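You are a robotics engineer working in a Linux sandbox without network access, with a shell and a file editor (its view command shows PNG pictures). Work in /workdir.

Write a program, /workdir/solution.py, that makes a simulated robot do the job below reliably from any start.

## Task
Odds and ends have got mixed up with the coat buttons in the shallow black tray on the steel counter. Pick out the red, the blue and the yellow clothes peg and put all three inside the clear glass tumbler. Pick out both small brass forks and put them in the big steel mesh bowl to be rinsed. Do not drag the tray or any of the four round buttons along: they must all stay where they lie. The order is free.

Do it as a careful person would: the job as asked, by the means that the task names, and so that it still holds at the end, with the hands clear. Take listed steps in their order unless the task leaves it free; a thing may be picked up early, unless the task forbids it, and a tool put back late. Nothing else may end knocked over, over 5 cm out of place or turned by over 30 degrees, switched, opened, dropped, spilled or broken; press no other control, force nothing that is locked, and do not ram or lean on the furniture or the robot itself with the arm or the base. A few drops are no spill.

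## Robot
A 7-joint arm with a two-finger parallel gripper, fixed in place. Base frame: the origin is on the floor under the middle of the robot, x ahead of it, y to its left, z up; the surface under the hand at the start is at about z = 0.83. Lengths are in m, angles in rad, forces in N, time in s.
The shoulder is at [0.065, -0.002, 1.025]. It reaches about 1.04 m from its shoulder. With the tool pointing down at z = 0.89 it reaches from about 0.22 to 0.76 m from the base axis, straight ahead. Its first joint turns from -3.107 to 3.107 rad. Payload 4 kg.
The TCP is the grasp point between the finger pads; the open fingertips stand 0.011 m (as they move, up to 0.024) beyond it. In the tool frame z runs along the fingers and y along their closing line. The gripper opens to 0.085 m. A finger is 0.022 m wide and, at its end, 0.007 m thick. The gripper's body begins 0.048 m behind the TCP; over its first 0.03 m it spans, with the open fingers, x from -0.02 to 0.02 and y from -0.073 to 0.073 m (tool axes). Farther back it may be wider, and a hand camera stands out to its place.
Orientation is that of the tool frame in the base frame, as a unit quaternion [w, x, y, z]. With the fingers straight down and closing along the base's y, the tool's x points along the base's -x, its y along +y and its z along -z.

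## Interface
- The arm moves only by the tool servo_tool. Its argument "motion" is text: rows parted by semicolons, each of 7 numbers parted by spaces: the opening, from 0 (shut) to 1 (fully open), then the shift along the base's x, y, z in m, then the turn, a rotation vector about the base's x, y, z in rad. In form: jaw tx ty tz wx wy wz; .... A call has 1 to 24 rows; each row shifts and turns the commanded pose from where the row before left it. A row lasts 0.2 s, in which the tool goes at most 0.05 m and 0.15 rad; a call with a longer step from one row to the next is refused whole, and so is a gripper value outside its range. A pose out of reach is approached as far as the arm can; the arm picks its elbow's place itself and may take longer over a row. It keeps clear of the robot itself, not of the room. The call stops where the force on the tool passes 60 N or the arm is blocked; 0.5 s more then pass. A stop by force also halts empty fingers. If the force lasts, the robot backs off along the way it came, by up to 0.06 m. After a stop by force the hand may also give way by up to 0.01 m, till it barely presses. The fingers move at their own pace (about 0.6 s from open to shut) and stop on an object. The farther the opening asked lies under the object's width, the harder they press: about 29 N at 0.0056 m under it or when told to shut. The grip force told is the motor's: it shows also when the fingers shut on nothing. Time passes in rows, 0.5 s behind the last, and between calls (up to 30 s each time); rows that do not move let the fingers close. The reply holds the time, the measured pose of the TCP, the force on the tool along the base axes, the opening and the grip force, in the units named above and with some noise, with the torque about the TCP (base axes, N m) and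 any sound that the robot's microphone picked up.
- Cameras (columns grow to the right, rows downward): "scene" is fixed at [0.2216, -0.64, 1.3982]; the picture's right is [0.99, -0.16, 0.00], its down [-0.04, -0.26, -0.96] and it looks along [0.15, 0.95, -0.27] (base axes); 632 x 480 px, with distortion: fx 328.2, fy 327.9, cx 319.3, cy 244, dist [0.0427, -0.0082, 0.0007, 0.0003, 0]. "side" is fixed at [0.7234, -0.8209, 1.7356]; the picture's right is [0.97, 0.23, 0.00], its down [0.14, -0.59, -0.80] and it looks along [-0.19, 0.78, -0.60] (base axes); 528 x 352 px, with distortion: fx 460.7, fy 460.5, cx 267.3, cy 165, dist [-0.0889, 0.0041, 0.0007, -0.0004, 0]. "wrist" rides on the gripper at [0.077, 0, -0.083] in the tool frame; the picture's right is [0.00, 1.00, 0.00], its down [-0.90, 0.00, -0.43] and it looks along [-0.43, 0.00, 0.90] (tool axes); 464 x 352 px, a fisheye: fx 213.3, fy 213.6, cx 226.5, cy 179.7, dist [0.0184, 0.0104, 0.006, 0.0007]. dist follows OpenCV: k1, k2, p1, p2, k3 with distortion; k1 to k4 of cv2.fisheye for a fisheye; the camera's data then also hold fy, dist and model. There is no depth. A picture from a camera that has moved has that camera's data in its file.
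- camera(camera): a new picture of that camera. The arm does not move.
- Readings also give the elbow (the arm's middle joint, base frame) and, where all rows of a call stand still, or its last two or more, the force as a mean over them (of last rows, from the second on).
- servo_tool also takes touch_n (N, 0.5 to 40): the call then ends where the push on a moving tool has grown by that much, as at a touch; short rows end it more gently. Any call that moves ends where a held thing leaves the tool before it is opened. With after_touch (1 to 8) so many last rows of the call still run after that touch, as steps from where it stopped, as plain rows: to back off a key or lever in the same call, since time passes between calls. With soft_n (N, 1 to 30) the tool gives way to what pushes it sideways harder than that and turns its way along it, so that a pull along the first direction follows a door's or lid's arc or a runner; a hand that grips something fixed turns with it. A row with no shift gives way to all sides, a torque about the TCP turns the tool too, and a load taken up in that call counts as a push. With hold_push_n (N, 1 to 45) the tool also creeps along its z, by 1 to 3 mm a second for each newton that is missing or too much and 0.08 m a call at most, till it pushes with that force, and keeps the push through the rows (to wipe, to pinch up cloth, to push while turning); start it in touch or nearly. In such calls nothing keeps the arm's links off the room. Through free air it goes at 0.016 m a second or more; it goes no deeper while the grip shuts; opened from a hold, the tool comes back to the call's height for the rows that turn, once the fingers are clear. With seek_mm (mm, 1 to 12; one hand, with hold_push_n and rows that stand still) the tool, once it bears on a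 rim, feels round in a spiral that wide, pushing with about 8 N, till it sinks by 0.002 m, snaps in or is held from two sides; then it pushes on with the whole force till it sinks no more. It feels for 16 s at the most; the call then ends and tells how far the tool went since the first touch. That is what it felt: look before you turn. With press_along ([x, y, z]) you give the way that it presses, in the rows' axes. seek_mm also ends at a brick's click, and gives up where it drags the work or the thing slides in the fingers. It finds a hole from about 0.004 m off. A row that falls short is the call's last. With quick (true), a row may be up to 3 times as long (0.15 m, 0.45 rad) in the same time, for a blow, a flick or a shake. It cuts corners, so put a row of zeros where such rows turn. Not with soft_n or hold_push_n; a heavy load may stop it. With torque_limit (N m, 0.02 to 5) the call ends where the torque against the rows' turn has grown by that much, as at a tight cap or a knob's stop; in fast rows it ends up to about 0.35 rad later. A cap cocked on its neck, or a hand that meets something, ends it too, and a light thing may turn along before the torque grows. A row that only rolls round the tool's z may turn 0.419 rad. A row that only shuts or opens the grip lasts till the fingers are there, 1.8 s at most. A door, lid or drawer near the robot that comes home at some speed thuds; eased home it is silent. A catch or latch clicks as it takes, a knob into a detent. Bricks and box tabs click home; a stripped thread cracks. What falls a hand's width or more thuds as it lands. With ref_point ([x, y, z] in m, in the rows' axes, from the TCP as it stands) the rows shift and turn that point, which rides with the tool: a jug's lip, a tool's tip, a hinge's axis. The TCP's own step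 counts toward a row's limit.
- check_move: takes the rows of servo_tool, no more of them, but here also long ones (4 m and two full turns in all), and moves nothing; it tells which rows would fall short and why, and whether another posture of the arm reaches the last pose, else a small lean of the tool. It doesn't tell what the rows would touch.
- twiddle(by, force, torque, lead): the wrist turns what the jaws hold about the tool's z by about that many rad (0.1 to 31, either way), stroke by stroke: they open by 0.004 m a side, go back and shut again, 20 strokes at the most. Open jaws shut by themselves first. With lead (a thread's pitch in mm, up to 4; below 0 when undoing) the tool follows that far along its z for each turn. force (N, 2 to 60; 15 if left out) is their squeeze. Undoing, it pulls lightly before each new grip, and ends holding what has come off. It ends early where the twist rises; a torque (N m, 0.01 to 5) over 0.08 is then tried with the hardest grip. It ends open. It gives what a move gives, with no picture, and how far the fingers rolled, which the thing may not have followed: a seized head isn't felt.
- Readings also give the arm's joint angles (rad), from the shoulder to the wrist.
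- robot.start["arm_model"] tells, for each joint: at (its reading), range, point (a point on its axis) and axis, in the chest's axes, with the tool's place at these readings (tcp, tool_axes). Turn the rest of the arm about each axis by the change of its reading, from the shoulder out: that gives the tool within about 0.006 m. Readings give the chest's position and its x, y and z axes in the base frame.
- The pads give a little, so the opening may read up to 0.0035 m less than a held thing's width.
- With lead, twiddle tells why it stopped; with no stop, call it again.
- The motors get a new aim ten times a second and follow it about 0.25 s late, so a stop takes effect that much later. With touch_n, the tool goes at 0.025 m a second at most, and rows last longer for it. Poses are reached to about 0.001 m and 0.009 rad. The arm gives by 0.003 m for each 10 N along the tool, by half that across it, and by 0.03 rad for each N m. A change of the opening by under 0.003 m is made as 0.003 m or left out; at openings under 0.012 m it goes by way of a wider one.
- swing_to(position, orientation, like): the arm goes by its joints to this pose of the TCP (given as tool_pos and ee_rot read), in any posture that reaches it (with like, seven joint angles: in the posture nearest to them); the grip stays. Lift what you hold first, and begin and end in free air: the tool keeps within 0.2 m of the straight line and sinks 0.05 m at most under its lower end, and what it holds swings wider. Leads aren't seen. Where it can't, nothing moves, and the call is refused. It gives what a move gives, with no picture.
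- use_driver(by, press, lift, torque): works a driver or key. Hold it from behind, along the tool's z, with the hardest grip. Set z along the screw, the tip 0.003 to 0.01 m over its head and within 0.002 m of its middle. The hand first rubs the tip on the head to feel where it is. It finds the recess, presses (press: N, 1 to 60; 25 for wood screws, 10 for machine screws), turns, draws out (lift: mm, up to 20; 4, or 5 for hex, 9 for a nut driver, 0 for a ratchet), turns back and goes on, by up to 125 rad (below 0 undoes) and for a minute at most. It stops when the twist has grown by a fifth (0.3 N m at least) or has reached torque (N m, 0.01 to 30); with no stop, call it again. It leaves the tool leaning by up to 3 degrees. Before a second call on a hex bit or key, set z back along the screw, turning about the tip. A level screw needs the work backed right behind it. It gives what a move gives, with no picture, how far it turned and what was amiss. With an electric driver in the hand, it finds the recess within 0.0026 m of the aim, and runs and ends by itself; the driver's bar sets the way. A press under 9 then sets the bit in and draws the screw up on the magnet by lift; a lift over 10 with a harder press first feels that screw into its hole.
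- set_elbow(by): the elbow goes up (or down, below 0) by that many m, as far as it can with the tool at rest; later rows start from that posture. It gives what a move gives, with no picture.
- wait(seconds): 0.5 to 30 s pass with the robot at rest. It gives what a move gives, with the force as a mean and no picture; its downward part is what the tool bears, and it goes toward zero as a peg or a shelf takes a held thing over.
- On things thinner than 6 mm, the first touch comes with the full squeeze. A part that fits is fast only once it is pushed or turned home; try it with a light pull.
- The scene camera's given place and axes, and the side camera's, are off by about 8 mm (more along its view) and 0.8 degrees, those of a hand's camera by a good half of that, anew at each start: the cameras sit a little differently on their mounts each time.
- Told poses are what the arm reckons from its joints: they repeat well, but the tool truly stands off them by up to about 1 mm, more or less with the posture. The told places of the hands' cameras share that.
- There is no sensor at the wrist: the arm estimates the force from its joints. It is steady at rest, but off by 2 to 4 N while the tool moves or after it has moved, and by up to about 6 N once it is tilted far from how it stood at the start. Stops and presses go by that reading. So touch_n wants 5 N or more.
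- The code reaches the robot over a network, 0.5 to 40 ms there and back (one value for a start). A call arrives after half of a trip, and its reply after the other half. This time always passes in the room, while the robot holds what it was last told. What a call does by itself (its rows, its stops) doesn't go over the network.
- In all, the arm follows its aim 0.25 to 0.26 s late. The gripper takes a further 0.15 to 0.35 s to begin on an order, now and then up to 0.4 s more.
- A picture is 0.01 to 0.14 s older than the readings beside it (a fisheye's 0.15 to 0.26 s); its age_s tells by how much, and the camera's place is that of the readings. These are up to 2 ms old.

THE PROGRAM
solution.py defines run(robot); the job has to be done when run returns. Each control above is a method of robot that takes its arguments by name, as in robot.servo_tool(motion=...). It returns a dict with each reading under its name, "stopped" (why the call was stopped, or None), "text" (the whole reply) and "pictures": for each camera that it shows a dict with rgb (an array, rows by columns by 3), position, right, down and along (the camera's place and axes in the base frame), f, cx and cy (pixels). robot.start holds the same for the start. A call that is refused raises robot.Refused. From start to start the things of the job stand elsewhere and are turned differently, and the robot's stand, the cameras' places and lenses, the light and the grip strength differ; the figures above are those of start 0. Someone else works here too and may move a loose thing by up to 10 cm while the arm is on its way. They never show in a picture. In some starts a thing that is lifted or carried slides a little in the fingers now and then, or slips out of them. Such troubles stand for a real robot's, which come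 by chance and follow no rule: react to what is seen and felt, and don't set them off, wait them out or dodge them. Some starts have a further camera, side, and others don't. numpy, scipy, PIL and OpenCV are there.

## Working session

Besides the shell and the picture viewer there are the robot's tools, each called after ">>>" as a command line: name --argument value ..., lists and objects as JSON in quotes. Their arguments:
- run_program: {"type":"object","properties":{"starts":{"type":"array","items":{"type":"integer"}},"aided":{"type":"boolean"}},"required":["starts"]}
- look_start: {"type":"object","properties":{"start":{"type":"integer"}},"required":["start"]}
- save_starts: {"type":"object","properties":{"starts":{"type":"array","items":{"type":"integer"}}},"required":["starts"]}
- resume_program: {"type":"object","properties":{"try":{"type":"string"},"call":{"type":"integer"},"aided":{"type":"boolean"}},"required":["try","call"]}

Start 0 reads:
t: 0.0
tool_pos: [0.2113, 0.3113, 1.1699]
ee_rot: [-0.001, 0.0, 1.0, 0.001]
wrist_force: [0.0, 0.0, 0.0]
wrist_torque: [0.0, 0.0, 0.0]
gripper_width: 0.0852
grip_force: 0.0
joint angles: [1.138, 0.079, 0.028, 1.381, -0.005, 1.681, 2.033]
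elbow: [0.079, 0.0281, 1.444]
chest position: [-0.0, -0.0001, 1.0249]
chest axes: [[1.0, 0.0, 0.0], [0.0, 1.0, 0.0], [0.0, 0.0, 1.0]]
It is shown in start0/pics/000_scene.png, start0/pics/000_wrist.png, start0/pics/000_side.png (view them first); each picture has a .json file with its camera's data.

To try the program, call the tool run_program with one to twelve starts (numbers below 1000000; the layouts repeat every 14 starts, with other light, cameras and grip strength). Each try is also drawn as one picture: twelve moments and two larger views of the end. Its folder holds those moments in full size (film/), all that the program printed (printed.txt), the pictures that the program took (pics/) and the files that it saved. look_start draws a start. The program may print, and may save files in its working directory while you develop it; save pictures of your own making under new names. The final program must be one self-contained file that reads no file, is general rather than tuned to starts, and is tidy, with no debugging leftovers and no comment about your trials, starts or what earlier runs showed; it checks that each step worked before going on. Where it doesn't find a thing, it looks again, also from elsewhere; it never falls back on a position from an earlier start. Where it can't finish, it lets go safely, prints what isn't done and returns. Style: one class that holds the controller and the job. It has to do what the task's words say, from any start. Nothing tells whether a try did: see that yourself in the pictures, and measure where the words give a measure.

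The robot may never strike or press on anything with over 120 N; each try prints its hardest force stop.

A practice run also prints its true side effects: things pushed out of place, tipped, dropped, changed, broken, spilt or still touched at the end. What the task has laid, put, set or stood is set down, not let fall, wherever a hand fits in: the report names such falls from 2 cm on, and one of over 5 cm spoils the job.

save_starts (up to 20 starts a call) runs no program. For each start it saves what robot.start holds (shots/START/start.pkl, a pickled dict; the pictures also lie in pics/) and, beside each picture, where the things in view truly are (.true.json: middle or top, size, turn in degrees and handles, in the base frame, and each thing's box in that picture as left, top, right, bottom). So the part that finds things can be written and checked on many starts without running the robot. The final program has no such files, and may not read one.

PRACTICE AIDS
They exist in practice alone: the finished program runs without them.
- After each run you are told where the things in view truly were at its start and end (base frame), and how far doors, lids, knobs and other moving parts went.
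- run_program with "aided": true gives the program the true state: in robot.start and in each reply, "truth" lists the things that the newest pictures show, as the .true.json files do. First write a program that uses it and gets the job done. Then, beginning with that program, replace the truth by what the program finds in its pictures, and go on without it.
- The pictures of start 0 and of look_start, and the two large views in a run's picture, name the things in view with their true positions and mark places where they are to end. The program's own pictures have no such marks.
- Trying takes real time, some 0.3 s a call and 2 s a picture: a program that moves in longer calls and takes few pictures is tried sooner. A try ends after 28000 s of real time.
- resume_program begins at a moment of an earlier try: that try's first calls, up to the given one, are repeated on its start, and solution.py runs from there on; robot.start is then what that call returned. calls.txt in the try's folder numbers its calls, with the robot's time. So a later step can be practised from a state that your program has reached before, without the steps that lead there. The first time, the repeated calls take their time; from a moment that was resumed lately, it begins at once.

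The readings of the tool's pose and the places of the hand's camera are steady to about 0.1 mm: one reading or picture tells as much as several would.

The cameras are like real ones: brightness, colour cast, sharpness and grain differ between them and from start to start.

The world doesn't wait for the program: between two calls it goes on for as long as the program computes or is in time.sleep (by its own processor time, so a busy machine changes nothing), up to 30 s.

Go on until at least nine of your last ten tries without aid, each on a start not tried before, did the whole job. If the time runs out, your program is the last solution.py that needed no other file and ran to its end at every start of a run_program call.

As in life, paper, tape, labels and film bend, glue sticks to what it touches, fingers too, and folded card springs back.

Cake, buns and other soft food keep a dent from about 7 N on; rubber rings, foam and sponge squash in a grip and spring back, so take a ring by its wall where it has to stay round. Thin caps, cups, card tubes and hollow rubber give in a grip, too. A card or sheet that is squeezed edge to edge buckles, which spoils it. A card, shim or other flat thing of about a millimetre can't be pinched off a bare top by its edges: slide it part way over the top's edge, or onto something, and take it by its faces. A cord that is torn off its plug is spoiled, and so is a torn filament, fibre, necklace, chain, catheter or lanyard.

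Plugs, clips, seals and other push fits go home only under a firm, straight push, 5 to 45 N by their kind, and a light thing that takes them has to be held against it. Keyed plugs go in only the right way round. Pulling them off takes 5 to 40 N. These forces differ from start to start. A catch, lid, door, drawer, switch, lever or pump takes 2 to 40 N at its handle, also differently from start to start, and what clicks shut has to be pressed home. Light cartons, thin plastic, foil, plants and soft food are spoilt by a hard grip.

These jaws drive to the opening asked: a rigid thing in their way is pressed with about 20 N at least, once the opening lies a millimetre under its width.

```bash
cd /workdir; ls -laR . | head -50; cat start0/pics/*.json; nproc; free -g; python3 -c "import sys,cv2,numpy,scipy;print(sys.version,cv2.__version__,numpy.__version__,scipy.__version__)"; pip list 2>/dev/null
```

```text
.:
total 16
drwxr-xr-x  4 agent agent 4096 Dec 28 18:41 .
drwxr-xr-x 22 root  root  4096 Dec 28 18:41 ..
drwxr-xr-x  2 agent agent 4096 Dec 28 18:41 pics
drwxr-xr-x  3 agent agent 4096 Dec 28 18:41 start0

./pics:
total 8
drwxr-xr-x 2 agent agent 4096 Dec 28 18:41 .
drwxr-xr-x 4 agent agent 4096 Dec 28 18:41 ..

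./start0:
total 12
drwxr-xr-x 3 agent agent 4096 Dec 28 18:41 .
drwxr-xr-x 4 agent agent 4096 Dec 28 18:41 ..
drwxr-xr-x 2 agent agent 4096 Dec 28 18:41 pics

./start0/pics:
total 1088
drwxr-xr-x 2 agent agent   4096 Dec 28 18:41 .
drwxr-xr-x 3 agent agent   4096 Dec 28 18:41 ..
-rw-r--r-- 1 agent agent    273 Jan  1  1970 000_scene.json
-rw-r--r-- 1 agent agent 504960 Jan  1  1970 000_scene.png
-rw-r--r-- 1 agent agent    277 Jan  1  1970 000_side.json
-rw-r--r-- 1 agent agent 336751 Jan  1  1970 000_side.png
-rw-r--r-- 1 agent agent    268 Jan  1  1970 000_wrist.json
-rw-r--r-- 1 agent agent 242423 Jan  1  1970 000_wrist.png
{"position": [0.2216, -0.64, 1.3982], "right": [0.9876, -0.1572, 0.0], "down": [-0.0419, -0.263, -0.9639], "along": [0.1515, 0.9519, -0.2663], "f": 328.2, "cx": 319.3, "cy": 244.0, "fy": 327.9, "dist": [0.0427, -0.0082, 0.0007, 0.0003, 0], "model": "radial", "age_s": 0.09}{"position": [0.7234, -0.8209, 1.7356], "right": [0.9725, 0.2331, 0.0], "down": [0.1403, -0.5851, -0.7987], "along": [-0.1862, 0.7767, -0.6017], "f": 460.7, "cx": 267.3, "cy": 165.0, "fy": 460.5, "dist": [-0.0889, 0.0041, 0.0007, -0.0004, 0], "model": "radial", "age_s": 0.088}{"position": [0.1351, 0.3107, 1.2533], "right": [0.0016, 1.0, 0.003], "down": [0.9039, -0.0028, 0.4278], "along": [0.4278, 0.0021, -0.9039], "f": 213.3, "cx": 226.5, "cy": 179.7, "fy": 213.6, "dist": [0.0184, 0.0104, 0.006, 0.0007], "model": "fisheye", "age_s": 0.158}2
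               total        used        free      shared  buff/cache   available
Mem:               3           0           3           0           0           3
Swap:              0           0           0
3.13.15 (main, Aug  5 2026, 12:25:43) [GCC 15.3.0] 4.12.0 2.3.5 1.16.1
```

View /workdir/start0/pics/000_scene.png

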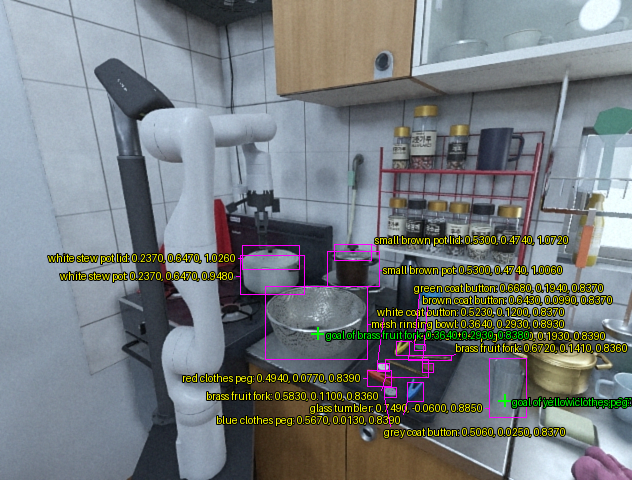

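View /workdir/start0/pics/000_wrist.png

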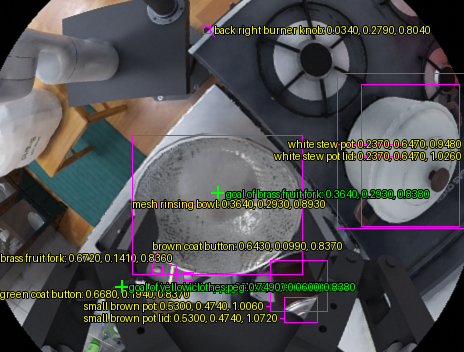

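View /workdir/start0/pics/000_side.png

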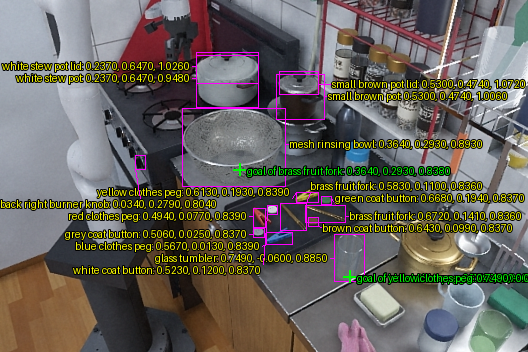

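>>> save_starts --starts '[0,1,2,3,4,5,6,7,8,9,10,11,12,13,14,15,16,17,18,19]'

```text
shots/0: start.pkl, pics/000_scene.true.json, pics/000_wrist.true.json, pics/000_side.true.json
shots/1: start.pkl, pics/000_scene.true.json, pics/000_wrist.true.json, pics/000_side.true.json
shots/2: start.pkl, pics/000_scene.true.json, pics/000_wrist.true.json, pics/000_side.true.json
shots/3: start.pkl, pics/000_scene.true.json, pics/000_wrist.true.json, pics/000_side.true.json
shots/4: start.pkl, pics/000_scene.true.json, pics/000_wrist.true.json, pics/000_side.true.json
shots/5: start.pkl, pics/000_scene.true.json, pics/000_wrist.true.json, pics/000_side.true.json
shots/6: start.pkl, pics/000_scene.true.json, pics/000_wrist.true.json, pics/000_side.true.json
shots/7: start.pkl, pics/000_scene.true.json, pics/000_wrist.true.json, pics/000_side.true.json
shots/8: start.pkl, pics/000_scene.true.json, pics/000_wrist.true.json, pics/000_side.true.json
shots/9: start.pkl, pics/000_scene.true.json, pics/000_wrist.true.json, pics/000_side.true.json
shots/10: start.pkl, pics/000_scene.true.json, pics/000_wrist.true.json, pics/000_side.true.json
shots/11: start.pkl, pics/000_scene.true.json, pics/000_wrist.true.json, pics/000_side.true.json
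shots/12: start.pkl, pics/000_scene.true.json, pics/000_wrist.true.json, pics/000_side.true.json
shots/13: start.pkl, pics/000_scene.true.json, pics/000_wrist.true.json, pics/000_side.true.json
shots/14: start.pkl, pics/000_scene.true.json, pics/000_wrist.true.json, pics/000_side.true.json
shots/15: start.pkl, pics/000_scene.true.json, pics/000_wrist.true.json, pics/000_side.true.json
shots/16: start.pkl, pics/000_scene.true.json, pics/000_wrist.true.json, pics/000_side.true.json
shots/17: start.pkl, pics/000_scene.true.json, pics/000_wrist.true.json, pics/000_side.true.json
shots/18: start.pkl, pics/000_scene.true.json, pics/000_wrist.true.json, pics/000_side.true.json
shots/19: start.pkl, pics/000_scene.true.json, pics/000_wrist.true.json, pics/000_side.true.json
```

```bash
cd /workdir; ls -R shots/0; cat shots/0/pics/000_scene.true.json; echo; python3 -c "
import pickle
d=pickle.load(open('shots/0/start.pkl','rb'))
for k,v in d.items():
    if k=='pictures':
        for c,p in v.items(): print(c,{a:(b if a!='rgb' else b.shape) for a,b in p.items()})
    else: print(k,v)
"
```

```text
shots/0:
pics
start.pkl

shots/0/pics:
000_scene.json
000_scene.png
000_scene.true.json
000_side.json
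000_side.png
000_side.true.json
000_wrist.json
000_wrist.png
000_wrist.true.json
{"time_s": 0.0, "things": [{"name": "red clothes peg", "centre": [0.494, 0.077, 0.839], "size": [0.072, 0.012, 0.011], "yaw": -45.0, "tilt": 0, "foot_top_z": [0.834, 0.845], "box": [367, 370, 391, 386]}, {"name": "glass tumbler", "centre": [0.749, -0.06, 0.885], "size": [0.062, 0.059, 0.11], "yaw": -44.0, "tilt": 0, "foot_top_z": [0.83, 0.94], "box": [489, 358, 526, 417]}, {"name": "blue clothes peg", "centre": [0.567, 0.013, 0.839], "size": [0.072, 0.012, 0.011], "yaw": 45.0, "tilt": 0, "foot_top_z": [0.834, 0.845], "box": [407, 382, 423, 401]}, {"name": "yellow clothes peg", "centre": [0.613, 0.193, 0.839], "size": [0.072, 0.012, 0.011], "yaw": 45.0, "tilt": 0, "foot_top_z": [0.834, 0.845], "box": [396, 341, 409, 355]}, {"name": "brass fruit fork", "centre": [0.672, 0.141, 0.836], "size": [0.12, 0.01, 0.004], "yaw": -15.0, "tilt": 0, "foot_top_z": [0.834, 0.838], "box": [408, 355, 451, 360]}, {"name": "mesh rinsing bowl", "centre": [0.364, 0.293, 0.893], "size": [0.3, 0.3, 0.126], "yaw": -45.0, "tilt": 0, "foot_top_z": [0.83, 0.956], "box": [265, 286, 367, 359]}, {"name": "brass fruit fork", "centre": [0.583, 0.11, 0.836], "size": [0.12, 0.01, 0.004], "yaw": -45.0, "tilt": 0, "foot_top_z": [0.834, 0.838], "box": [385, 359, 428, 377]}, {"name": "grey coat button", "centre": [0.506, 0.025, 0.837], "size": [0.03, 0.03, 0.006], "yaw": -45.0, "tilt": 0, "foot_top_z": [0.834, 0.84], "box": [384, 387, 396, 397]}, {"name": "white coat button", "centre": [0.523, 0.12, 0.837], "size": [0.03, 0.03, 0.006], "yaw": -45.0, "tilt": 0, "foot_top_z": [0.834, 0.84], "box": [377, 363, 389, 371]}, {"name": "brown coat button", "centre": [0.643, 0.099, 0.837], "size": [0.03, 0.03, 0.006], "yaw": -45.0, "tilt":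 0, "foot_top_z": [0.834, 0.84], "box": [422, 363, 433, 372]}, {"name": "green coat button", "centre": [0.668, 0.194, 0.837], "size": [0.03, 0.03, 0.006], "yaw": -45.0, "tilt": 0, "foot_top_z": [0.834, 0.84], "box": [414, 344, 425, 350]}, {"name": "white stew pot lid", "centre": [0.237, 0.647, 1.026], "size": [0.228, 0.228, 0.06], "yaw": -40.0, "tilt": 0, "foot_top_z": [0.996, 1.056], "handles": [[0.237, 0.647, 1.049]], "box": [242, 245, 299, 269]}, {"name": "small brown pot lid", "centre": [0.53, 0.474, 1.072], "size": [0.128, 0.128, 0.04], "yaw": -45.0, "tilt": 0, "foot_top_z": [1.052, 1.092], "handles": [[0.53, 0.474, 1.085]], "box": [334, 244, 371, 260]}, {"name": "small brown pot", "centre": [0.53, 0.474, 1.006], "size": [0.196, 0.124, 0.1], "yaw": -45.0, "tilt": 0, "foot_top_z": [0.956, 1.056], "box": [327, 251, 379, 286]}, {"name": "back right burner knob", "centre": [0.034, 0.279, 0.804], "handles": [[0.029, 0.274, 0.804]], "moves": "turns", "axis": [0.71, 0.71, 0.0], "pivot": [0.04, 0.285, 0.804], "now": 0.0, "shut_open": [0.0, 160.0]}, {"name": "white stew pot", "centre": [0.237, 0.647, 0.948], "size": [0.296, 0.224, 0.105], "yaw": -40.0, "tilt": 0, "foot_top_z": [0.895, 1.0], "box": [240, 255, 304, 294]}]}
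stopped None
text t: 0.0
tool_pos: [0.2113, 0.3113, 1.1699]
ee_rot: [-0.001, 0.0, 1.0, 0.001]
wrist_force: [0.0, 0.0, 0.0]
wrist_torque: [0.0, 0.0, 0.0]
gripper_width: 0.0852
grip_force: 0.0
joint angles: [1.138, 0.079, 0.028, 1.381, -0.005, 1.681, 2.033]
elbow: [0.079, 0.0281, 1.444]
chest position: [-0.0, -0.0001, 1.0249]
chest axes: [[1.0, 0.0, 0.0], [0.0, 1.0, 0.0], [0.0, 0.0, 1.0]]
t 0.0
tool_pos [0.2113, 0.3113, 1.1699]
ee_rot [-0.001, 0.0, 1.0, 0.001]
wrist_force [0.0, 0.0, 0.0]
wrist_torque [0.0, 0.0, 0.0]
gripper_width 0.0852
grip_force 0.0
joint angles [1.138, 0.079, 0.028, 1.381, -0.005, 1.681, 2.033]
elbow [0.079, 0.0281, 1.444]
chest position [-0.0, -0.0001, 1.0249]
chest axes [[1.0, 0.0, 0.0], [0.0, 1.0, 0.0], [0.0, 0.0, 1.0]]
scene {'position': array([ 0.2216, -0.64  ,  1.3982]), 'right': array([ 0.9876, -0.1572,  0.    ]), 'down': array([-0.0419, -0.263 , -0.9639]), 'along': array([ 0.1515,  0.9519, -0.2663]), 'f': 328.2, 'cx': 319.3, 'cy': 244.0, 'fy': 327.9, 'dist': array([ 0.0427, -0.0082,  0.0007,  0.0003,  0.    ]), 'model': 'radial', 'age_s': 0.09, 'rgb': (480, 632, 3)}
wrist {'position': array([0.1351, 0.3107, 1.2533]), 'right': array([0.0016, 1.    , 0.003 ]), 'down': array([ 0.9039, -0.0028,  0.4278]), 'along': array([ 0.4278,  0.0021, -0.9039]), 'f': 213.3, 'cx': 226.5, 'cy': 179.7, 'fy': 213.6, 'dist': array([0.0184, 0.0104, 0.006 , 0.0007]), 'model': 'fisheye', 'age_s': 0.158, 'rgb': (352, 464, 3)}
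side {'position': array([ 0.7234, -0.8209,  1.7356]), 'right': array([0.9725, 0.2331, 0.    ]), 'down': array([ 0.1403, -0.5851, -0.7987]), 'along': array([-0.1862,  0.7767, -0.6017]), 'f': 460.7, 'cx': 267.3, 'cy': 165.0, 'fy': 460.5, 'dist': array([-0.0889,  0.0041,  0.0007, -0.0004,  0.    ]), 'model': 'radial', 'age_s': 0.088, 'rgb': (352, 528, 3)}
arm_model {'at': [1.13743, 0.07819, 0.02862, 1.38073, -0.00524, 1.68128, 2.03296], 'range': [[-3.05433, 3.05433], [-2.19911, 2.19911], [-3.05433, 3.05433], [0.03491, 2.53073], [-3.05433, 3.05433], [-2.04204, 2.04204], [-3.05433, 3.05433]], 'point': [[0.06, 0.0, -0.1284], [0.0649, -0.0023, 0.0], [0.0776, 0.01, 0.2097], [0.0788, 0.0277, 0.4195], [0.1653, 0.216, 0.4427], [0.2121, 0.3103, 0.4545], [0.2116, 0.3108, 0.2871]], 'axis': [[0.0, 0.0, 1.0], [-0.9076, 0.4199, 0.0], [-0.0328, -0.0709, -0.9969], [-0.8952, 0.4457, -0.0022], [-0.4427, -0.8897, -0.1117], [-0.8954, 0.4452, 0.003], [0.002, -0.0025, 1.0]], 'slides': [False, False, False, False, False, False, False], 'tcp': [0.2113, 0.3112, 0.1451], 'tool_axes': [[-1.0, -0.0008, 0.002], [-0.0008, 1.0, 0.0025], [-0.002, 0.0025, -1.0]]}
```

```bash
cd /workdir; python3 -c "
import json,pickle
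for s in range(20):
    T={}
    for c in ['scene','side','wrist']:
        try:
            d=json.load(open(f'shots/{s}/pics/000_{c}.true.json'))
        except: continue
        for t in d['things']:
            T[(t['name'],tuple(t['centre']))]=t
    p=pickle.load(open(f'shots/{s}/start.pkl','rb'))
    print('---',s,p['tool_pos'],p['ee_rot'],p['joint angles'],p['chest position'],{c:(q['position'].round(3).tolist(),q['rgb'].shape,q['f']) for c,q in p['pictures'].items()})
    for k,t in sorted(T.items()):
        if any(w in t['name'] for w in ['peg','fork','button','tumbler','bowl','tray']) or s<2:
            print('   ',t['name'],t['centre'],t.get('size'),t.get('yaw'),t.get('tilt'))
"
```

```text
--- 0 [0.2113, 0.3113, 1.1699] [-0.001, 0.0, 1.0, 0.001] [1.138, 0.079, 0.028, 1.381, -0.005, 1.681, 2.033] [-0.0, -0.0001, 1.0249] {'scene': ([0.222, -0.64, 1.398], (480, 632, 3), 328.2), 'wrist': ([0.135, 0.311, 1.253], (352, 464, 3), 213.3), 'side': ([0.723, -0.821, 1.736], (352, 528, 3), 460.7)}
    back right burner knob [0.034, 0.279, 0.804] None None None
    blue clothes peg [0.567, 0.013, 0.839] [0.072, 0.012, 0.011] 45.0 0
    brass fruit fork [0.583, 0.11, 0.836] [0.12, 0.01, 0.004] -45.0 0
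    brass fruit fork [0.672, 0.141, 0.836] [0.12, 0.01, 0.004] -15.0 0
    brown coat button [0.643, 0.099, 0.837] [0.03, 0.03, 0.006] -45.0 0
    glass tumbler [0.749, -0.06, 0.885] [0.062, 0.059, 0.11] -44.0 0
    green coat button [0.668, 0.194, 0.837] [0.03, 0.03, 0.006] -45.0 0
    grey coat button [0.506, 0.025, 0.837] [0.03, 0.03, 0.006] -45.0 0
    mesh rinsing bowl [0.364, 0.293, 0.893] [0.3, 0.3, 0.126] -45.0 0
    red clothes peg [0.494, 0.077, 0.839] [0.072, 0.012, 0.011] -45.0 0
    small brown pot [0.53, 0.474, 1.006] [0.196, 0.124, 0.1] -45.0 0
    small brown pot lid [0.53, 0.474, 1.072] [0.128, 0.128, 0.04] -45.0 0
    white coat button [0.523, 0.12, 0.837] [0.03, 0.03, 0.006] -45.0 0
    white stew pot [0.237, 0.647, 0.948] [0.296, 0.224, 0.105] -40.0 0
    white stew pot lid [0.237, 0.647, 1.026] [0.228, 0.228, 0.06] -40.0 0
    yellow clothes peg [0.613, 0.193, 0.839] [0.072, 0.012, 0.011] 45.0 0
--- 1 [0.3858, -0.2496, 1.1456] [0.0, -0.001, 1.0, 0.0] [-0.398, 0.234, 0.354, 1.281, -0.08, 1.641, -2.403] [-0.0001, 0.0, 1.0247] {'scene': ([0.056, -0.643, 1.396], (480, 632, 3), 328.1), 'wrist': ([0.31, -0.25, 1.229], (352, 464, 3), 213.3), 'side': ([0.696, -0.588, 1.466], (352, 528, 3), 460.7)}
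    blue clothes peg [0.567, 0.013, 0.839] [0.072, 0.012, 0.011] 45.0 0
    blue clothes peg one arm [0.557, 0.021, 0.839] None None None
    brass fruit fork [0.583, 0.11, 0.836] [0.12, 0.01, 0.004] -45.0 0
    brass fruit fork [0.672, 0.142, 0.836] [0.12, 0.01, 0.004] -15.0 0
    brown coat button [0.643, 0.099, 0.837] [0.03, 0.03, 0.006] -45.0 0
    glass tumbler [0.675, -0.13, 0.885] [0.062, 0.059, 0.11] 123.0 0
    green coat button [0.668, 0.195, 0.837] [0.03, 0.03, 0.006] -45.0 0
    grey coat button [0.506, 0.025, 0.837] [0.03, 0.03, 0.006] -45.0 0
    mesh rinsing bowl [0.364, 0.294, 0.893] [0.3, 0.3, 0.126] -45.0 0
    red clothes peg [0.494, 0.077, 0.839] [0.072, 0.012, 0.011] -45.0 0
    white coat button [0.523, 0.12, 0.837] [0.03, 0.03, 0.006] -45.0 0
    yellow clothes peg [0.613, 0.194, 0.839] [0.072, 0.012, 0.011] 45.0 0
--- 2 [0.3023, 0.2228, 1.218] [-0.001, 0.0, 1.0, -0.002] [0.764, 0.063, 0.028, 1.241, 0.0, 1.84, 2.403] [0.0001, 0.0001, 1.0248] {'scene': ([0.222, -0.491, 1.396], (480, 632, 3), 292.6), 'wrist': ([0.226, 0.223, 1.301], (352, 464, 3), 213.3), 'side': ([0.257, -0.392, 1.653], (352, 528, 3), 460.7)}
    blue clothes peg [0.531, 0.049, 0.839] [0.072, 0.012, 0.011] 45.0 0
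    brass fruit fork [0.548, 0.145, 0.836] [0.12, 0.01, 0.004] -45.0 0
    brass fruit fork [0.636, 0.177, 0.836] [0.12, 0.01, 0.004] -15.0 0
    brown coat button [0.608, 0.135, 0.837] [0.03, 0.03, 0.006] -45.0 0
    glass tumbler [0.704, 0.013, 0.885] [0.062, 0.059, 0.11] -1.0 0
    green coat button [0.633, 0.23, 0.837] [0.03, 0.03, 0.006] -45.0 0
    grey coat button [0.47, 0.06, 0.837] [0.03, 0.03, 0.006] -45.0 0
    mesh rinsing bowl [0.329, 0.329, 0.893] [0.3, 0.3, 0.126] -45.0 0
    red clothes peg [0.459, 0.112, 0.839] [0.072, 0.012, 0.011] -45.0 0
    red clothes peg one arm [0.466, 0.122, 0.839] None None None
    white coat button [0.488, 0.156, 0.837] [0.03, 0.03, 0.006] -45.0 0
    yellow clothes peg [0.577, 0.229, 0.839] [0.072, 0.012, 0.011] 45.0 0
--- 3 [0.1678, -0.3363, 1.1452] [-0.001, -0.002, 1.0, 0.001] [-1.267, 0.094, -0.003, 1.443, 0.002, 1.606, -1.874] [0.0, -0.0001, 1.0248] {'scene': ([0.397, -0.498, 1.551], (480, 632, 3), 264.5), 'wrist': ([0.09, -0.337, 1.228], (352, 464, 3), 213.3), 'side': ([0.483, 0.179, 1.718], (352, 528, 3), 319.2)}
    blue clothes peg [0.41, -0.441, 0.839] [0.072, 0.012, 0.011] 0.0 0
    blue clothes peg one arm [0.409, -0.429, 0.839] None None None
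    brass fruit fork [0.49, -0.385, 0.836] [0.12, 0.01, 0.004] -90.0 0
    brass fruit fork [0.575, -0.425, 0.836] [0.12, 0.01, 0.004] -60.0 0
    brown coat button [0.525, -0.435, 0.837] [0.03, 0.03, 0.006] -90.0 0
    glass tumbler [0.362, -0.601, 0.885] [0.062, 0.059, 0.11] -135.0 0
    green coat button [0.61, -0.385, 0.837] [0.03, 0.03, 0.006] -90.0 0
    grey coat button [0.375, -0.39, 0.837] [0.03, 0.03, 0.006] -90.0 0
    mesh rinsing bowl [0.465, -0.1, 0.893] [0.3, 0.3, 0.126] -90.0 0
    red clothes peg [0.404, -0.345, 0.839] [0.072, 0.012, 0.011] -90.0 0
    red clothes peg one arm [0.416, -0.344, 0.839] None None None
    white coat button [0.455, -0.335, 0.837] [0.03, 0.03, 0.006] -90.0 0
    yellow clothes peg [0.57, -0.346, 0.839] [0.072, 0.012, 0.011] 0.0 0
--- 4 [0.0251, 0.3751, 1.1846] [0.0, 0.0, 1.0, 0.0] [1.663, 0.161, 0.005, 1.237, -0.002, 1.744, 1.484] [-0.0, -0.0001, 1.0248] {'scene': ([0.051, 0.499, 1.551], (480, 632, 3), 271.0), 'wrist': ([-0.052, 0.374, 1.268], (352, 464, 3), 213.3), 'side': ([0.395, -0.265, 1.532], (352, 528, 3), 460.7)}
    blue clothes peg [0.441, 0.41, 0.839] [0.072, 0.012, 0.011] 90.0 0
    brass fruit fork [0.385, 0.49, 0.836] [0.12, 0.01, 0.004] 0.0 0
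    brass fruit fork [0.425, 0.575, 0.836] [0.12, 0.01, 0.004] 30.0 0
    brown coat button [0.435, 0.525, 0.837] [0.03, 0.03, 0.006] 0.0 0
    glass tumbler [0.586, 0.34, 0.885] [0.062, 0.059, 0.11] -85.0 0
    green coat button [0.385, 0.61, 0.837] [0.03, 0.03, 0.006] 0.0 0
    grey coat button [0.39, 0.375, 0.837] [0.03, 0.03, 0.006] 0.0 0
    mesh rinsing bowl [0.1, 0.465, 0.893] [0.3, 0.3, 0.126] 0.0 0
    red clothes peg [0.345, 0.404, 0.839] [0.072, 0.012, 0.011] 0.0 0
    white coat button [0.335, 0.455, 0.837] [0.03, 0.03, 0.006] 0.0 0
    yellow clothes peg [0.346, 0.57, 0.839] [0.072, 0.012, 0.011] 90.0 0
--- 5 [0.427, -0.1709, 1.1458] [0.0, -0.001, 1.0, 0.0] [-0.082, 0.223, 0.482, 1.304, -0.103, 1.639, -2.595] [-0.0, -0.0001, 1.0246] {'scene': ([0.05, -0.642, 1.394], (480, 632, 3), 247.4), 'wrist': ([0.35, -0.17, 1.229], (352, 464, 3), 213.3), 'side': ([-0.093, -0.738, 1.61], (352, 528, 3), 460.7)}
    blue clothes peg [0.531, 0.049, 0.839] [0.072, 0.012, 0.011] 45.0 0
    blue clothes peg one arm [0.522, 0.056, 0.839] None None None
    brass fruit fork [0.548, 0.145, 0.836] [0.12, 0.01, 0.004] -45.0 0
    brass fruit fork [0.636, 0.177, 0.836] [0.12, 0.01, 0.004] -15.0 0
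    brown coat button [0.608, 0.135, 0.837] [0.03, 0.03, 0.006] -45.0 0
    glass tumbler [0.597, -0.076, 0.885] [0.062, 0.059, 0.11] -57.0 0
    green coat button [0.633, 0.23, 0.837] [0.03, 0.03, 0.006] -45.0 0
    grey coat button [0.47, 0.06, 0.837] [0.03, 0.03, 0.006] -45.0 0
    mesh rinsing bowl [0.329, 0.329, 0.893] [0.3, 0.3, 0.126] -45.0 0
    red clothes peg [0.459, 0.112, 0.839] [0.072, 0.012, 0.011] -45.0 0
    red clothes peg one arm [0.466, 0.122, 0.839] None None None
    white coat button [0.488, 0.156, 0.837] [0.03, 0.03, 0.006] -45.0 0
    yellow clothes peg [0.577, 0.229, 0.839] [0.072, 0.012, 0.011] 45.0 0
--- 6 [0.3516, -0.1337, 1.2221] [0.0, 0.0, 1.0, 0.0] [-0.023, 0.035, 0.44, 1.26, -0.016, 1.85, -2.684] [-0.0, 0.0002, 1.025] {'scene': ([0.053, -0.495, 1.552], (480, 632, 3), 234.1), 'wrist': ([0.275, -0.133, 1.306], (352, 464, 3), 213.3), 'side': ([-0.213, -0.569, 1.521], (352, 528, 3), 460.7)}
    blue clothes peg [0.41, -0.441, 0.839] [0.072, 0.012, 0.011] 0.0 0
    brass fruit fork [0.49, -0.385, 0.836] [0.12, 0.01, 0.004] -90.0 0
    brass fruit fork [0.575, -0.425, 0.836] [0.12, 0.01, 0.004] -60.0 0
    brown coat button [0.525, -0.435, 0.837] [0.03, 0.03, 0.006] -90.0 0
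    glass tumbler [0.391, -0.608, 0.885] [0.062, 0.059, 0.11] -12.0 0
    green coat button [0.61, -0.385, 0.837] [0.03, 0.03, 0.006] -90.0 0
    grey coat button [0.375, -0.39, 0.837] [0.03, 0.03, 0.006] -90.0 0
    mesh rinsing bowl [0.465, -0.1, 0.893] [0.3, 0.3, 0.126] -90.0 0
    red clothes peg [0.404, -0.345, 0.839] [0.072, 0.012, 0.011] -90.0 0
    red clothes peg one arm [0.416, -0.344, 0.839] None None None
    white coat button [0.455, -0.335, 0.837] [0.03, 0.03, 0.006] -90.0 0
    yellow clothes peg [0.57, -0.346, 0.839] [0.072, 0.012, 0.011] 0.0 0
--- 7 [0.3317, -0.1778, 1.205] [-0.001, -0.001, 1.0, 0.0] [-0.002, 0.033, 0.618, 1.321, -0.019, 1.794, -2.525] [0.0, -0.0002, 1.0247] {'scene': ([0.056, -0.492, 1.398], (480, 632, 3), 255.0), 'wrist': ([0.255, -0.177, 1.288], (352, 464, 3), 213.3), 'side': ([0.858, -0.618, 1.92], (352, 528, 3), 460.7)}
    blue clothes peg [0.567, 0.013, 0.839] [0.072, 0.012, 0.011] 45.0 0
    brass fruit fork [0.583, 0.11, 0.836] [0.12, 0.01, 0.004] -45.0 0
    brass fruit fork [0.672, 0.142, 0.836] [0.12, 0.01, 0.004] -15.0 0
    brown coat button [0.643, 0.099, 0.837] [0.03, 0.03, 0.006] -45.0 0
    glass tumbler [0.695, -0.138, 0.885] [0.062, 0.059, 0.11] -133.0 0
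    green coat button [0.668, 0.195, 0.837] [0.03, 0.03, 0.006] -45.0 0
    grey coat button [0.506, 0.025, 0.837] [0.03, 0.03, 0.006] -45.0 0
    mesh rinsing bowl [0.364, 0.294, 0.893] [0.3, 0.3, 0.126] -45.0 0
    red clothes peg [0.494, 0.077, 0.839] [0.072, 0.012, 0.011] -45.0 0
    white coat button [0.523, 0.12, 0.837] [0.03, 0.03, 0.006] -45.0 0
    yellow clothes peg [0.613, 0.194, 0.839] [0.072, 0.012, 0.011] 45.0 0
--- 8 [0.078, -0.3679, 1.1796] [0.0, 0.001, 1.0, 0.0] [-1.178, 0.134, 0.424, 1.293, -0.056, 1.724, -1.552] [-0.0, -0.0, 1.025] {'scene': ([0.221, -0.497, 1.551], (480, 632, 3), 304.3), 'wrist': ([0.001, -0.367, 1.263], (352, 464, 3), 213.3), 'side': ([-0.069, -0.658, 1.681], (352, 528, 3), 460.7)}
    blue clothes peg [0.41, -0.441, 0.839] [0.072, 0.012, 0.011] 0.0 0
    brass fruit fork [0.49, -0.385, 0.836] [0.12, 0.01, 0.004] -90.0 0
    brass fruit fork [0.575, -0.425, 0.836] [0.12, 0.01, 0.004] -60.0 0
    brown coat button [0.525, -0.435, 0.837] [0.03, 0.03, 0.006] -90.0 0
    glass tumbler [0.345, -0.635, 0.885] [0.062, 0.059, 0.11] 89.0 0
    green coat button [0.61, -0.385, 0.837] [0.03, 0.03, 0.006] -90.0 0
    grey coat button [0.375, -0.39, 0.837] [0.03, 0.03, 0.006] -90.0 0
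    mesh rinsing bowl [0.465, -0.1, 0.893] [0.3, 0.3, 0.126] -90.0 0
    red clothes peg [0.404, -0.345, 0.839] [0.072, 0.012, 0.011] -90.0 0
    white coat button [0.455, -0.335, 0.837] [0.03, 0.03, 0.006] -90.0 0
    yellow clothes peg [0.57, -0.346, 0.839] [0.072, 0.012, 0.011] 0.0 0
--- 9 [0.376, 0.0139, 1.1814] [0.0, 0.001, 1.0, 0.0] [1.983, -0.515, 1.18, 1.44, 0.499, 1.874, 2.447] [-0.0001, 0.0003, 1.0247] {'scene': ([0.057, -0.644, 1.396], (480, 632, 3), 276.9), 'wrist': ([0.3, 0.014, 1.264], (352, 464, 3), 213.3), 'side': ([-0.152, -0.921, 1.905], (352, 528, 3), 460.7)}
    blue clothes peg [0.41, -0.441, 0.839] [0.072, 0.012, 0.011] 0.0 0
    brass fruit fork [0.49, -0.385, 0.836] [0.12, 0.01, 0.004] -90.0 0
    brass fruit fork [0.575, -0.425, 0.836] [0.12, 0.01, 0.004] -60.0 0
    brown coat button [0.525, -0.435, 0.837] [0.03, 0.03, 0.006] -90.0 0
    glass tumbler [0.517, -0.633, 0.885] [0.062, 0.059, 0.11] -10.0 0
    green coat button [0.61, -0.385, 0.837] [0.03, 0.03, 0.006] -90.0 0
    grey coat button [0.375, -0.39, 0.837] [0.03, 0.03, 0.006] -90.0 0
    mesh rinsing bowl [0.465, -0.1, 0.893] [0.3, 0.3, 0.126] -90.0 0
    red clothes peg [0.404, -0.345, 0.839] [0.072, 0.012, 0.011] -90.0 0
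    white coat button [0.455, -0.335, 0.837] [0.03, 0.03, 0.006] -90.0 0
    yellow clothes peg [0.57, -0.346, 0.839] [0.072, 0.012, 0.011] 0.0 0
--- 10 [0.3628, 0.0989, 1.2074] [0.0, 0.0, 1.0, 0.0] [2.094, -0.264, 1.403, 1.342, 0.269, 1.836, 2.515] [-0.0, 0.0, 1.0246] {'scene': ([0.22, 0.496, 1.551], (480, 632, 3), 236.6), 'wrist': ([0.286, 0.098, 1.29], (352, 464, 3), 213.3), 'side': ([0.695, -0.249, 1.722], (352, 528, 3), 419.9)}
    baking tray [0.548, 0.145, 0.842] [0.32, 0.24, 0.025] 45.0 0
    blue clothes peg [0.531, 0.049, 0.839] [0.072, 0.012, 0.011] 45.0 0
    blue clothes peg one arm [0.522, 0.056, 0.839] None None None
    brass fruit fork [0.548, 0.145, 0.836] [0.12, 0.01, 0.004] -45.0 0
    brass fruit fork [0.636, 0.177, 0.836] [0.12, 0.01, 0.004] -15.0 0
    brown coat button [0.608, 0.135, 0.837] [0.03, 0.03, 0.006] -45.0 0
    glass tumbler [0.627, -0.096, 0.885] [0.062, 0.059, 0.11] -7.0 0
    green coat button [0.633, 0.23, 0.837] [0.03, 0.03, 0.006] -45.0 0
    grey coat button [0.47, 0.06, 0.837] [0.03, 0.03, 0.006] -45.0 0
    mesh rinsing bowl [0.329, 0.329, 0.893] [0.3, 0.3, 0.126] -45.0 0
    red clothes peg [0.459, 0.112, 0.839] [0.072, 0.012, 0.011] -45.0 0
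    red clothes peg one arm [0.466, 0.122, 0.839] None None None
    white coat button [0.488, 0.156, 0.837] [0.03, 0.03, 0.006] -45.0 0
    yellow clothes peg [0.577, 0.229, 0.839] [0.072, 0.012, 0.011] 45.0 0
    yellow clothes peg one arm [0.568, 0.237, 0.839] None None None
--- 11 [0.3738, 0.0434, 1.1456] [0.0, 0.0, 1.0, 0.001] [-1.091, 0.358, -1.691, 1.508, 0.356, 1.67, 2.571] [0.0002, 0.0001, 1.0247] {'scene': ([0.225, -0.641, 1.399], (480, 632, 3), 258.0), 'wrist': ([0.297, 0.044, 1.229], (352, 464, 3), 213.3), 'side': ([0.1, 0.51, 1.668], (352, 528, 3), 321.3)}
    baking tray [0.583, 0.11, 0.842] [0.32, 0.24, 0.025] 45.0 0
    blue clothes peg [0.567, 0.013, 0.839] [0.072, 0.012, 0.011] 45.0 0
    blue clothes peg one arm [0.557, 0.021, 0.839] None None None
    brass fruit fork [0.583, 0.11, 0.836] [0.12, 0.01, 0.004] -45.0 0
    brass fruit fork [0.672, 0.142, 0.836] [0.12, 0.01, 0.004] -15.0 0
    brown coat button [0.643, 0.099, 0.837] [0.03, 0.03, 0.006] -45.0 0
    glass tumbler [0.697, -0.053, 0.885] [0.062, 0.059, 0.11] -161.0 0
    green coat button [0.668, 0.195, 0.837] [0.03, 0.03, 0.006] -45.0 0
    grey coat button [0.506, 0.025, 0.837] [0.03, 0.03, 0.006] -45.0 0
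    mesh rinsing bowl [0.364, 0.294, 0.893] [0.3, 0.3, 0.126] -45.0 0
    red clothes peg [0.494, 0.077, 0.839] [0.072, 0.012, 0.011] -45.0 0
    red clothes peg one arm [0.502, 0.087, 0.839] None None None
    white coat button [0.523, 0.12, 0.837] [0.03, 0.03, 0.006] -45.0 0
    yellow clothes peg [0.613, 0.194, 0.839] [0.072, 0.012, 0.011] 45.0 0
    yellow clothes peg one arm [0.603, 0.201, 0.839] None None None
--- 12 [0.3701, 0.0677, 1.1748] [0.0, -0.001, 1.0, 0.0] [2.063, -0.421, 1.258, 1.461, 0.41, 1.796, 2.409] [-0.0001, -0.0, 1.025] {'scene': ([0.226, -0.643, 1.396], (480, 632, 3), 265.6), 'wrist': ([0.293, 0.067, 1.258], (352, 464, 3), 213.3), 'side': ([0.797, -0.535, 1.444], (352, 528, 3), 460.7)}
    baking tray [0.583, 0.11, 0.842] [0.32, 0.24, 0.025] 45.0 0
    blue clothes peg [0.567, 0.013, 0.839] [0.072, 0.012, 0.011] 45.0 0
    blue clothes peg one arm [0.557, 0.021, 0.839] None None None
    brass fruit fork [0.583, 0.11, 0.836] [0.12, 0.01, 0.004] -45.0 0
    brass fruit fork [0.672, 0.142, 0.836] [0.12, 0.01, 0.004] -15.0 0
    brown coat button [0.643, 0.099, 0.837] [0.03, 0.03, 0.006] -45.0 0
    glass tumbler [0.721, -0.081, 0.885] [0.062, 0.059, 0.11] -24.0 0
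    green coat button [0.668, 0.195, 0.837] [0.03, 0.03, 0.006] -45.0 0
    grey coat button [0.506, 0.025, 0.837] [0.03, 0.03, 0.006] -45.0 0
    mesh rinsing bowl [0.364, 0.294, 0.893] [0.3, 0.3, 0.126] -45.0 0
    red clothes peg [0.494, 0.077, 0.839] [0.072, 0.012, 0.011] -45.0 0
    red clothes peg one arm [0.502, 0.087, 0.839] None None None
    white coat button [0.523, 0.12, 0.837] [0.03, 0.03, 0.006] -45.0 0
    yellow clothes peg [0.613, 0.194, 0.839] [0.072, 0.012, 0.011] 45.0 0
    yellow clothes peg one arm [0.603, 0.201, 0.839] None None None
--- 13 [0.3526, 0.1323, 1.1666] [0.0, -0.001, 1.0, 0.0] [0.154, 0.028, -0.276, 1.447, 0.009, 1.669, 2.714] [-0.0, 0.0001, 1.0248] {'scene': ([0.224, -0.492, 1.395], (480, 632, 3), 328.8), 'wrist': ([0.275, 0.133, 1.25], (352, 464, 3), 213.3), 'side': ([0.701, -0.568, 1.996], (352, 528, 3), 460.7)}
    baking tray [0.583, 0.11, 0.842] [0.32, 0.24, 0.025] 45.0 0
    blue clothes peg [0.567, 0.013, 0.839] [0.072, 0.012, 0.011] 45.0 0
    blue clothes peg one arm [0.557, 0.021, 0.839] None None None
    brass fruit fork [0.583, 0.11, 0.836] [0.12, 0.01, 0.004] -45.0 0
    brass fruit fork [0.672, 0.142, 0.836] [0.12, 0.01, 0.004] -15.0 0
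    brown coat button [0.643, 0.099, 0.837] [0.03, 0.03, 0.006] -45.0 0
    glass tumbler [0.702, -0.123, 0.885] [0.062, 0.059, 0.11] 110.0 0
    green coat button [0.668, 0.195, 0.837] [0.03, 0.03, 0.006] -45.0 0
    grey coat button [0.506, 0.025, 0.837] [0.03, 0.03, 0.006] -45.0 0
    mesh rinsing bowl [0.364, 0.294, 0.893] [0.3, 0.3, 0.126] -45.0 0
    red clothes peg [0.494, 0.077, 0.839] [0.072, 0.012, 0.011] -45.0 0
    red clothes peg one arm [0.502, 0.087, 0.839] None None None
    white coat button [0.523, 0.12, 0.837] [0.03, 0.03, 0.006] -45.0 0
    yellow clothes peg [0.613, 0.194, 0.839] [0.072, 0.012, 0.011] 45.0 0
--- 14 [0.3517, 0.1323, 1.2045] [0.0, 0.0, 1.0, 0.0] [0.44, 0.031, 0.019, 1.318, -0.002, 1.792, 2.721] [-0.0, -0.0002, 1.0248] {'scene': ([0.224, -0.49, 1.4], (480, 632, 3), 235.6), 'wrist': ([0.275, 0.132, 1.288], (352, 464, 3), 213.3), 'side': ([0.689, -0.566, 1.486], (352, 528, 3), 460.7)}
    blue clothes peg [0.567, 0.013, 0.839] [0.072, 0.012, 0.011] 45.0 0
    brass fruit fork [0.583, 0.11, 0.836] [0.12, 0.01, 0.004] -45.0 0
    brass fruit fork [0.672, 0.141, 0.836] [0.12, 0.01, 0.004] -15.0 0
    brown coat button [0.643, 0.099, 0.837] [0.03, 0.03, 0.006] -45.0 0
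    glass tumbler [0.749, -0.06, 0.885] [0.062, 0.059, 0.11] -44.0 0
    green coat button [0.668, 0.194, 0.837] [0.03, 0.03, 0.006] -45.0 0
    grey coat button [0.506, 0.025, 0.837] [0.03, 0.03, 0.006] -45.0 0
    mesh rinsing bowl [0.364, 0.293, 0.893] [0.3, 0.3, 0.126] -45.0 0
    red clothes peg [0.494, 0.077, 0.839] [0.072, 0.012, 0.011] -45.0 0
    red clothes peg one arm [0.502, 0.086, 0.839] None None None
    white coat button [0.523, 0.12, 0.837] [0.03, 0.03, 0.006] -45.0 0
    yellow clothes peg [0.613, 0.193, 0.839] [0.072, 0.012, 0.011] 45.0 0
--- 15 [0.367, -0.0827, 1.2173] [0.0, -0.001, 1.0, 0.0] [0.058, 0.026, 0.34, 1.285, -0.009, 1.833, -2.861] [0.0, -0.0, 1.0249] {'scene': ([0.055, -0.642, 1.396], (480, 632, 3), 328.3), 'wrist': ([0.291, -0.082, 1.3], (352, 464, 3), 213.3), 'side': ([0.718, -0.371, 1.675], (352, 528, 3), 440.1)}
    blue clothes peg [0.567, 0.013, 0.839] [0.072, 0.012, 0.011] 45.0 0
    blue clothes peg one arm [0.557, 0.021, 0.839] None None None
    brass fruit fork [0.583, 0.11, 0.836] [0.12, 0.01, 0.004] -45.0 0
    brass fruit fork [0.672, 0.142, 0.836] [0.12, 0.01, 0.004] -15.0 0
    brown coat button [0.643, 0.099, 0.837] [0.03, 0.03, 0.006] -45.0 0
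    glass tumbler [0.675, -0.13, 0.885] [0.062, 0.059, 0.11] 123.0 0
    green coat button [0.668, 0.195, 0.837] [0.03, 0.03, 0.006] -45.0 0
    grey coat button [0.506, 0.025, 0.837] [0.03, 0.03, 0.006] -45.0 0
    mesh rinsing bowl [0.364, 0.294, 0.893] [0.3, 0.3, 0.126] -45.0 0
    red clothes peg [0.494, 0.077, 0.839] [0.072, 0.012, 0.011] -45.0 0
    red clothes peg one arm [0.502, 0.087, 0.839] None None None
    white coat button [0.523, 0.12, 0.837] [0.03, 0.03, 0.006] -45.0 0
    yellow clothes peg [0.613, 0.194, 0.839] [0.072, 0.012, 0.011] 45.0 0
--- 16 [0.329, 0.1837, 1.1459] [0.0, 0.002, 1.0, 0.003] [0.447, 0.03, -0.147, 1.51, -0.002, 1.599, 2.543] [-0.0001, -0.0002, 1.0248] {'scene': ([0.224, 0.498, 1.552], (480, 632, 3), 282.0), 'wrist': ([0.253, 0.184, 1.229], (352, 464, 3), 213.3), 'side': ([0.479, -0.328, 1.724], (352, 528, 3), 460.7)}
    baking tray [0.548, 0.145, 0.842] [0.32, 0.24, 0.025] 45.0 0
    blue clothes peg [0.531, 0.049, 0.839] [0.072, 0.012, 0.011] 45.0 0
    blue clothes peg one arm [0.522, 0.056, 0.839] None None None
    brass fruit fork [0.548, 0.145, 0.836] [0.12, 0.01, 0.004] -45.0 0
    brass fruit fork [0.636, 0.177, 0.836] [0.12, 0.01, 0.004] -15.0 0
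    brown coat button [0.608, 0.135, 0.837] [0.03, 0.03, 0.006] -45.0 0
    glass tumbler [0.704, 0.013, 0.885] [0.062, 0.059, 0.11] -1.0 0
    green coat button [0.633, 0.23, 0.837] [0.03, 0.03, 0.006] -45.0 0
    grey coat button [0.47, 0.06, 0.837] [0.03, 0.03, 0.006] -45.0 0
    mesh rinsing bowl [0.329, 0.329, 0.893] [0.3, 0.3, 0.126] -45.0 0
    red clothes peg [0.459, 0.112, 0.839] [0.072, 0.012, 0.011] -45.0 0
    red clothes peg one arm [0.466, 0.122, 0.839] None None None
    white coat button [0.488, 0.156, 0.837] [0.03, 0.03, 0.006] -45.0 0
    yellow clothes peg [0.577, 0.229, 0.839] [0.072, 0.012, 0.011] 45.0 0
--- 17 [0.427, -0.1405, 1.1458] [0.0, 0.0, 1.0, 0.0] [-0.035, 0.19, 0.431, 1.339, -0.079, 1.628, -2.688] [0.0002, 0.0001, 1.0249] {'scene': ([0.224, -0.646, 1.552], (480, 632, 3), 311.3), 'wrist': ([0.351, -0.14, 1.229], (352, 464, 3), 213.3), 'side': ([-0.104, -0.789, 1.481], (352, 528, 3), 460.7)}
    blue clothes peg [0.41, -0.441, 0.839] [0.072, 0.012, 0.011] 0.0 0
    brass fruit fork [0.49, -0.385, 0.836] [0.12, 0.01, 0.004] -90.0 0
    brass fruit fork [0.575, -0.425, 0.836] [0.12, 0.01, 0.004] -60.0 0
    brown coat button [0.525, -0.435, 0.837] [0.03, 0.03, 0.006] -90.0 0
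    glass tumbler [0.362, -0.601, 0.885] [0.062, 0.059, 0.11] -135.0 0
    green coat button [0.61, -0.385, 0.837] [0.03, 0.03, 0.006] -90.0 0
    grey coat button [0.375, -0.39, 0.837] [0.03, 0.03, 0.006] -90.0 0
    mesh rinsing bowl [0.465, -0.1, 0.893] [0.3, 0.3, 0.126] -90.0 0
    red clothes peg [0.404, -0.345, 0.839] [0.072, 0.012, 0.011] -90.0 0
    white coat button [0.455, -0.335, 0.837] [0.03, 0.03, 0.006] -90.0 0
    yellow clothes peg [0.57, -0.346, 0.839] [0.072, 0.012, 0.011] 0.0 0
--- 18 [-0.0331, 0.3748, 1.1457] [0.0, 0.0, 1.0, 0.0] [1.52, 0.194, -0.374, 1.337, 0.07, 1.623, 1.258] [-0.0, 0.0001, 1.025] {'scene': ([0.219, 0.497, 1.551], (480, 632, 3), 292.0), 'wrist': ([-0.11, 0.374, 1.229], (352, 464, 3), 213.3), 'side': ([0.886, 0.024, 1.466], (352, 528, 3), 433.6)}
    blue clothes peg [0.441, 0.41, 0.839] [0.072, 0.012, 0.011] 90.0 0
    brass fruit fork [0.385, 0.49, 0.836] [0.12, 0.01, 0.004] 0.0 0
    brass fruit fork [0.425, 0.575, 0.836] [0.12, 0.01, 0.004] 30.0 0
    brown coat button [0.435, 0.525, 0.837] [0.03, 0.03, 0.006] 0.0 0
    glass tumbler [0.586, 0.34, 0.885] [0.062, 0.059, 0.11] -85.0 0
    green coat button [0.385, 0.61, 0.837] [0.03, 0.03, 0.006] 0.0 0
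    grey coat button [0.39, 0.375, 0.837] [0.03, 0.03, 0.006] 0.0 0
    mesh rinsing bowl [0.1, 0.465, 0.893] [0.3, 0.3, 0.126] 0.0 0
    red clothes peg [0.345, 0.404, 0.839] [0.072, 0.012, 0.011] 0.0 0
    white coat button [0.335, 0.455, 0.837] [0.03, 0.03, 0.006] 0.0 0
    yellow clothes peg [0.346, 0.57, 0.839] [0.072, 0.012, 0.011] 90.0 0
--- 19 [0.3862, 0.2497, 1.1758] [0.001, -0.001, 1.0, 0.0] [0.579, 0.244, -0.101, 1.161, 0.026, 1.737, 2.47] [-0.0001, -0.0001, 1.025] {'scene': ([0.4, -0.491, 1.555], (480, 632, 3), 238.5), 'wrist': ([0.309, 0.249, 1.259], (352, 464, 3), 213.3), 'side': ([0.841, -0.41, 1.438], (352, 528, 3), 438.5)}
    blue clothes peg [0.531, 0.049, 0.839] [0.072, 0.012, 0.011] 45.0 0
    brass fruit fork [0.548, 0.145, 0.836] [0.12, 0.01, 0.004] -45.0 0
    brass fruit fork [0.636, 0.177, 0.836] [0.12, 0.01, 0.004] -15.0 0
    brown coat button [0.608, 0.135, 0.837] [0.03, 0.03, 0.006] -45.0 0
    glass tumbler [0.597, -0.076, 0.885] [0.062, 0.059, 0.11] -57.0 0
    green coat button [0.633, 0.23, 0.837] [0.03, 0.03, 0.006] -45.0 0
    grey coat button [0.47, 0.06, 0.837] [0.03, 0.03, 0.006] -45.0 0
    mesh rinsing bowl [0.329, 0.329, 0.893] [0.3, 0.3, 0.126] -45.0 0
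    red clothes peg [0.459, 0.112, 0.839] [0.072, 0.012, 0.011] -45.0 0
    white coat button [0.488, 0.156, 0.837] [0.03, 0.03, 0.006] -45.0 0
    yellow clothes peg [0.577, 0.229, 0.839] [0.072, 0.012, 0.011] 45.0 0
```

```bash
cd /workdir; mkdir -p dev; python3 -c "
import cv2,numpy as np
for c in ['scene','side','wrist']:
    ims=[]
    for s in range(6):
        im=cv2.imread(f'shots/{s}/pics/000_{c}.png')
        ims.append(cv2.resize(im,(632,480)))
    cv2.imwrite(f'dev/m_{c}.png',np.vstack([np.hstack(ims[:3]),np.hstack(ims[3:])]))
"
```

```text
(no output)
```

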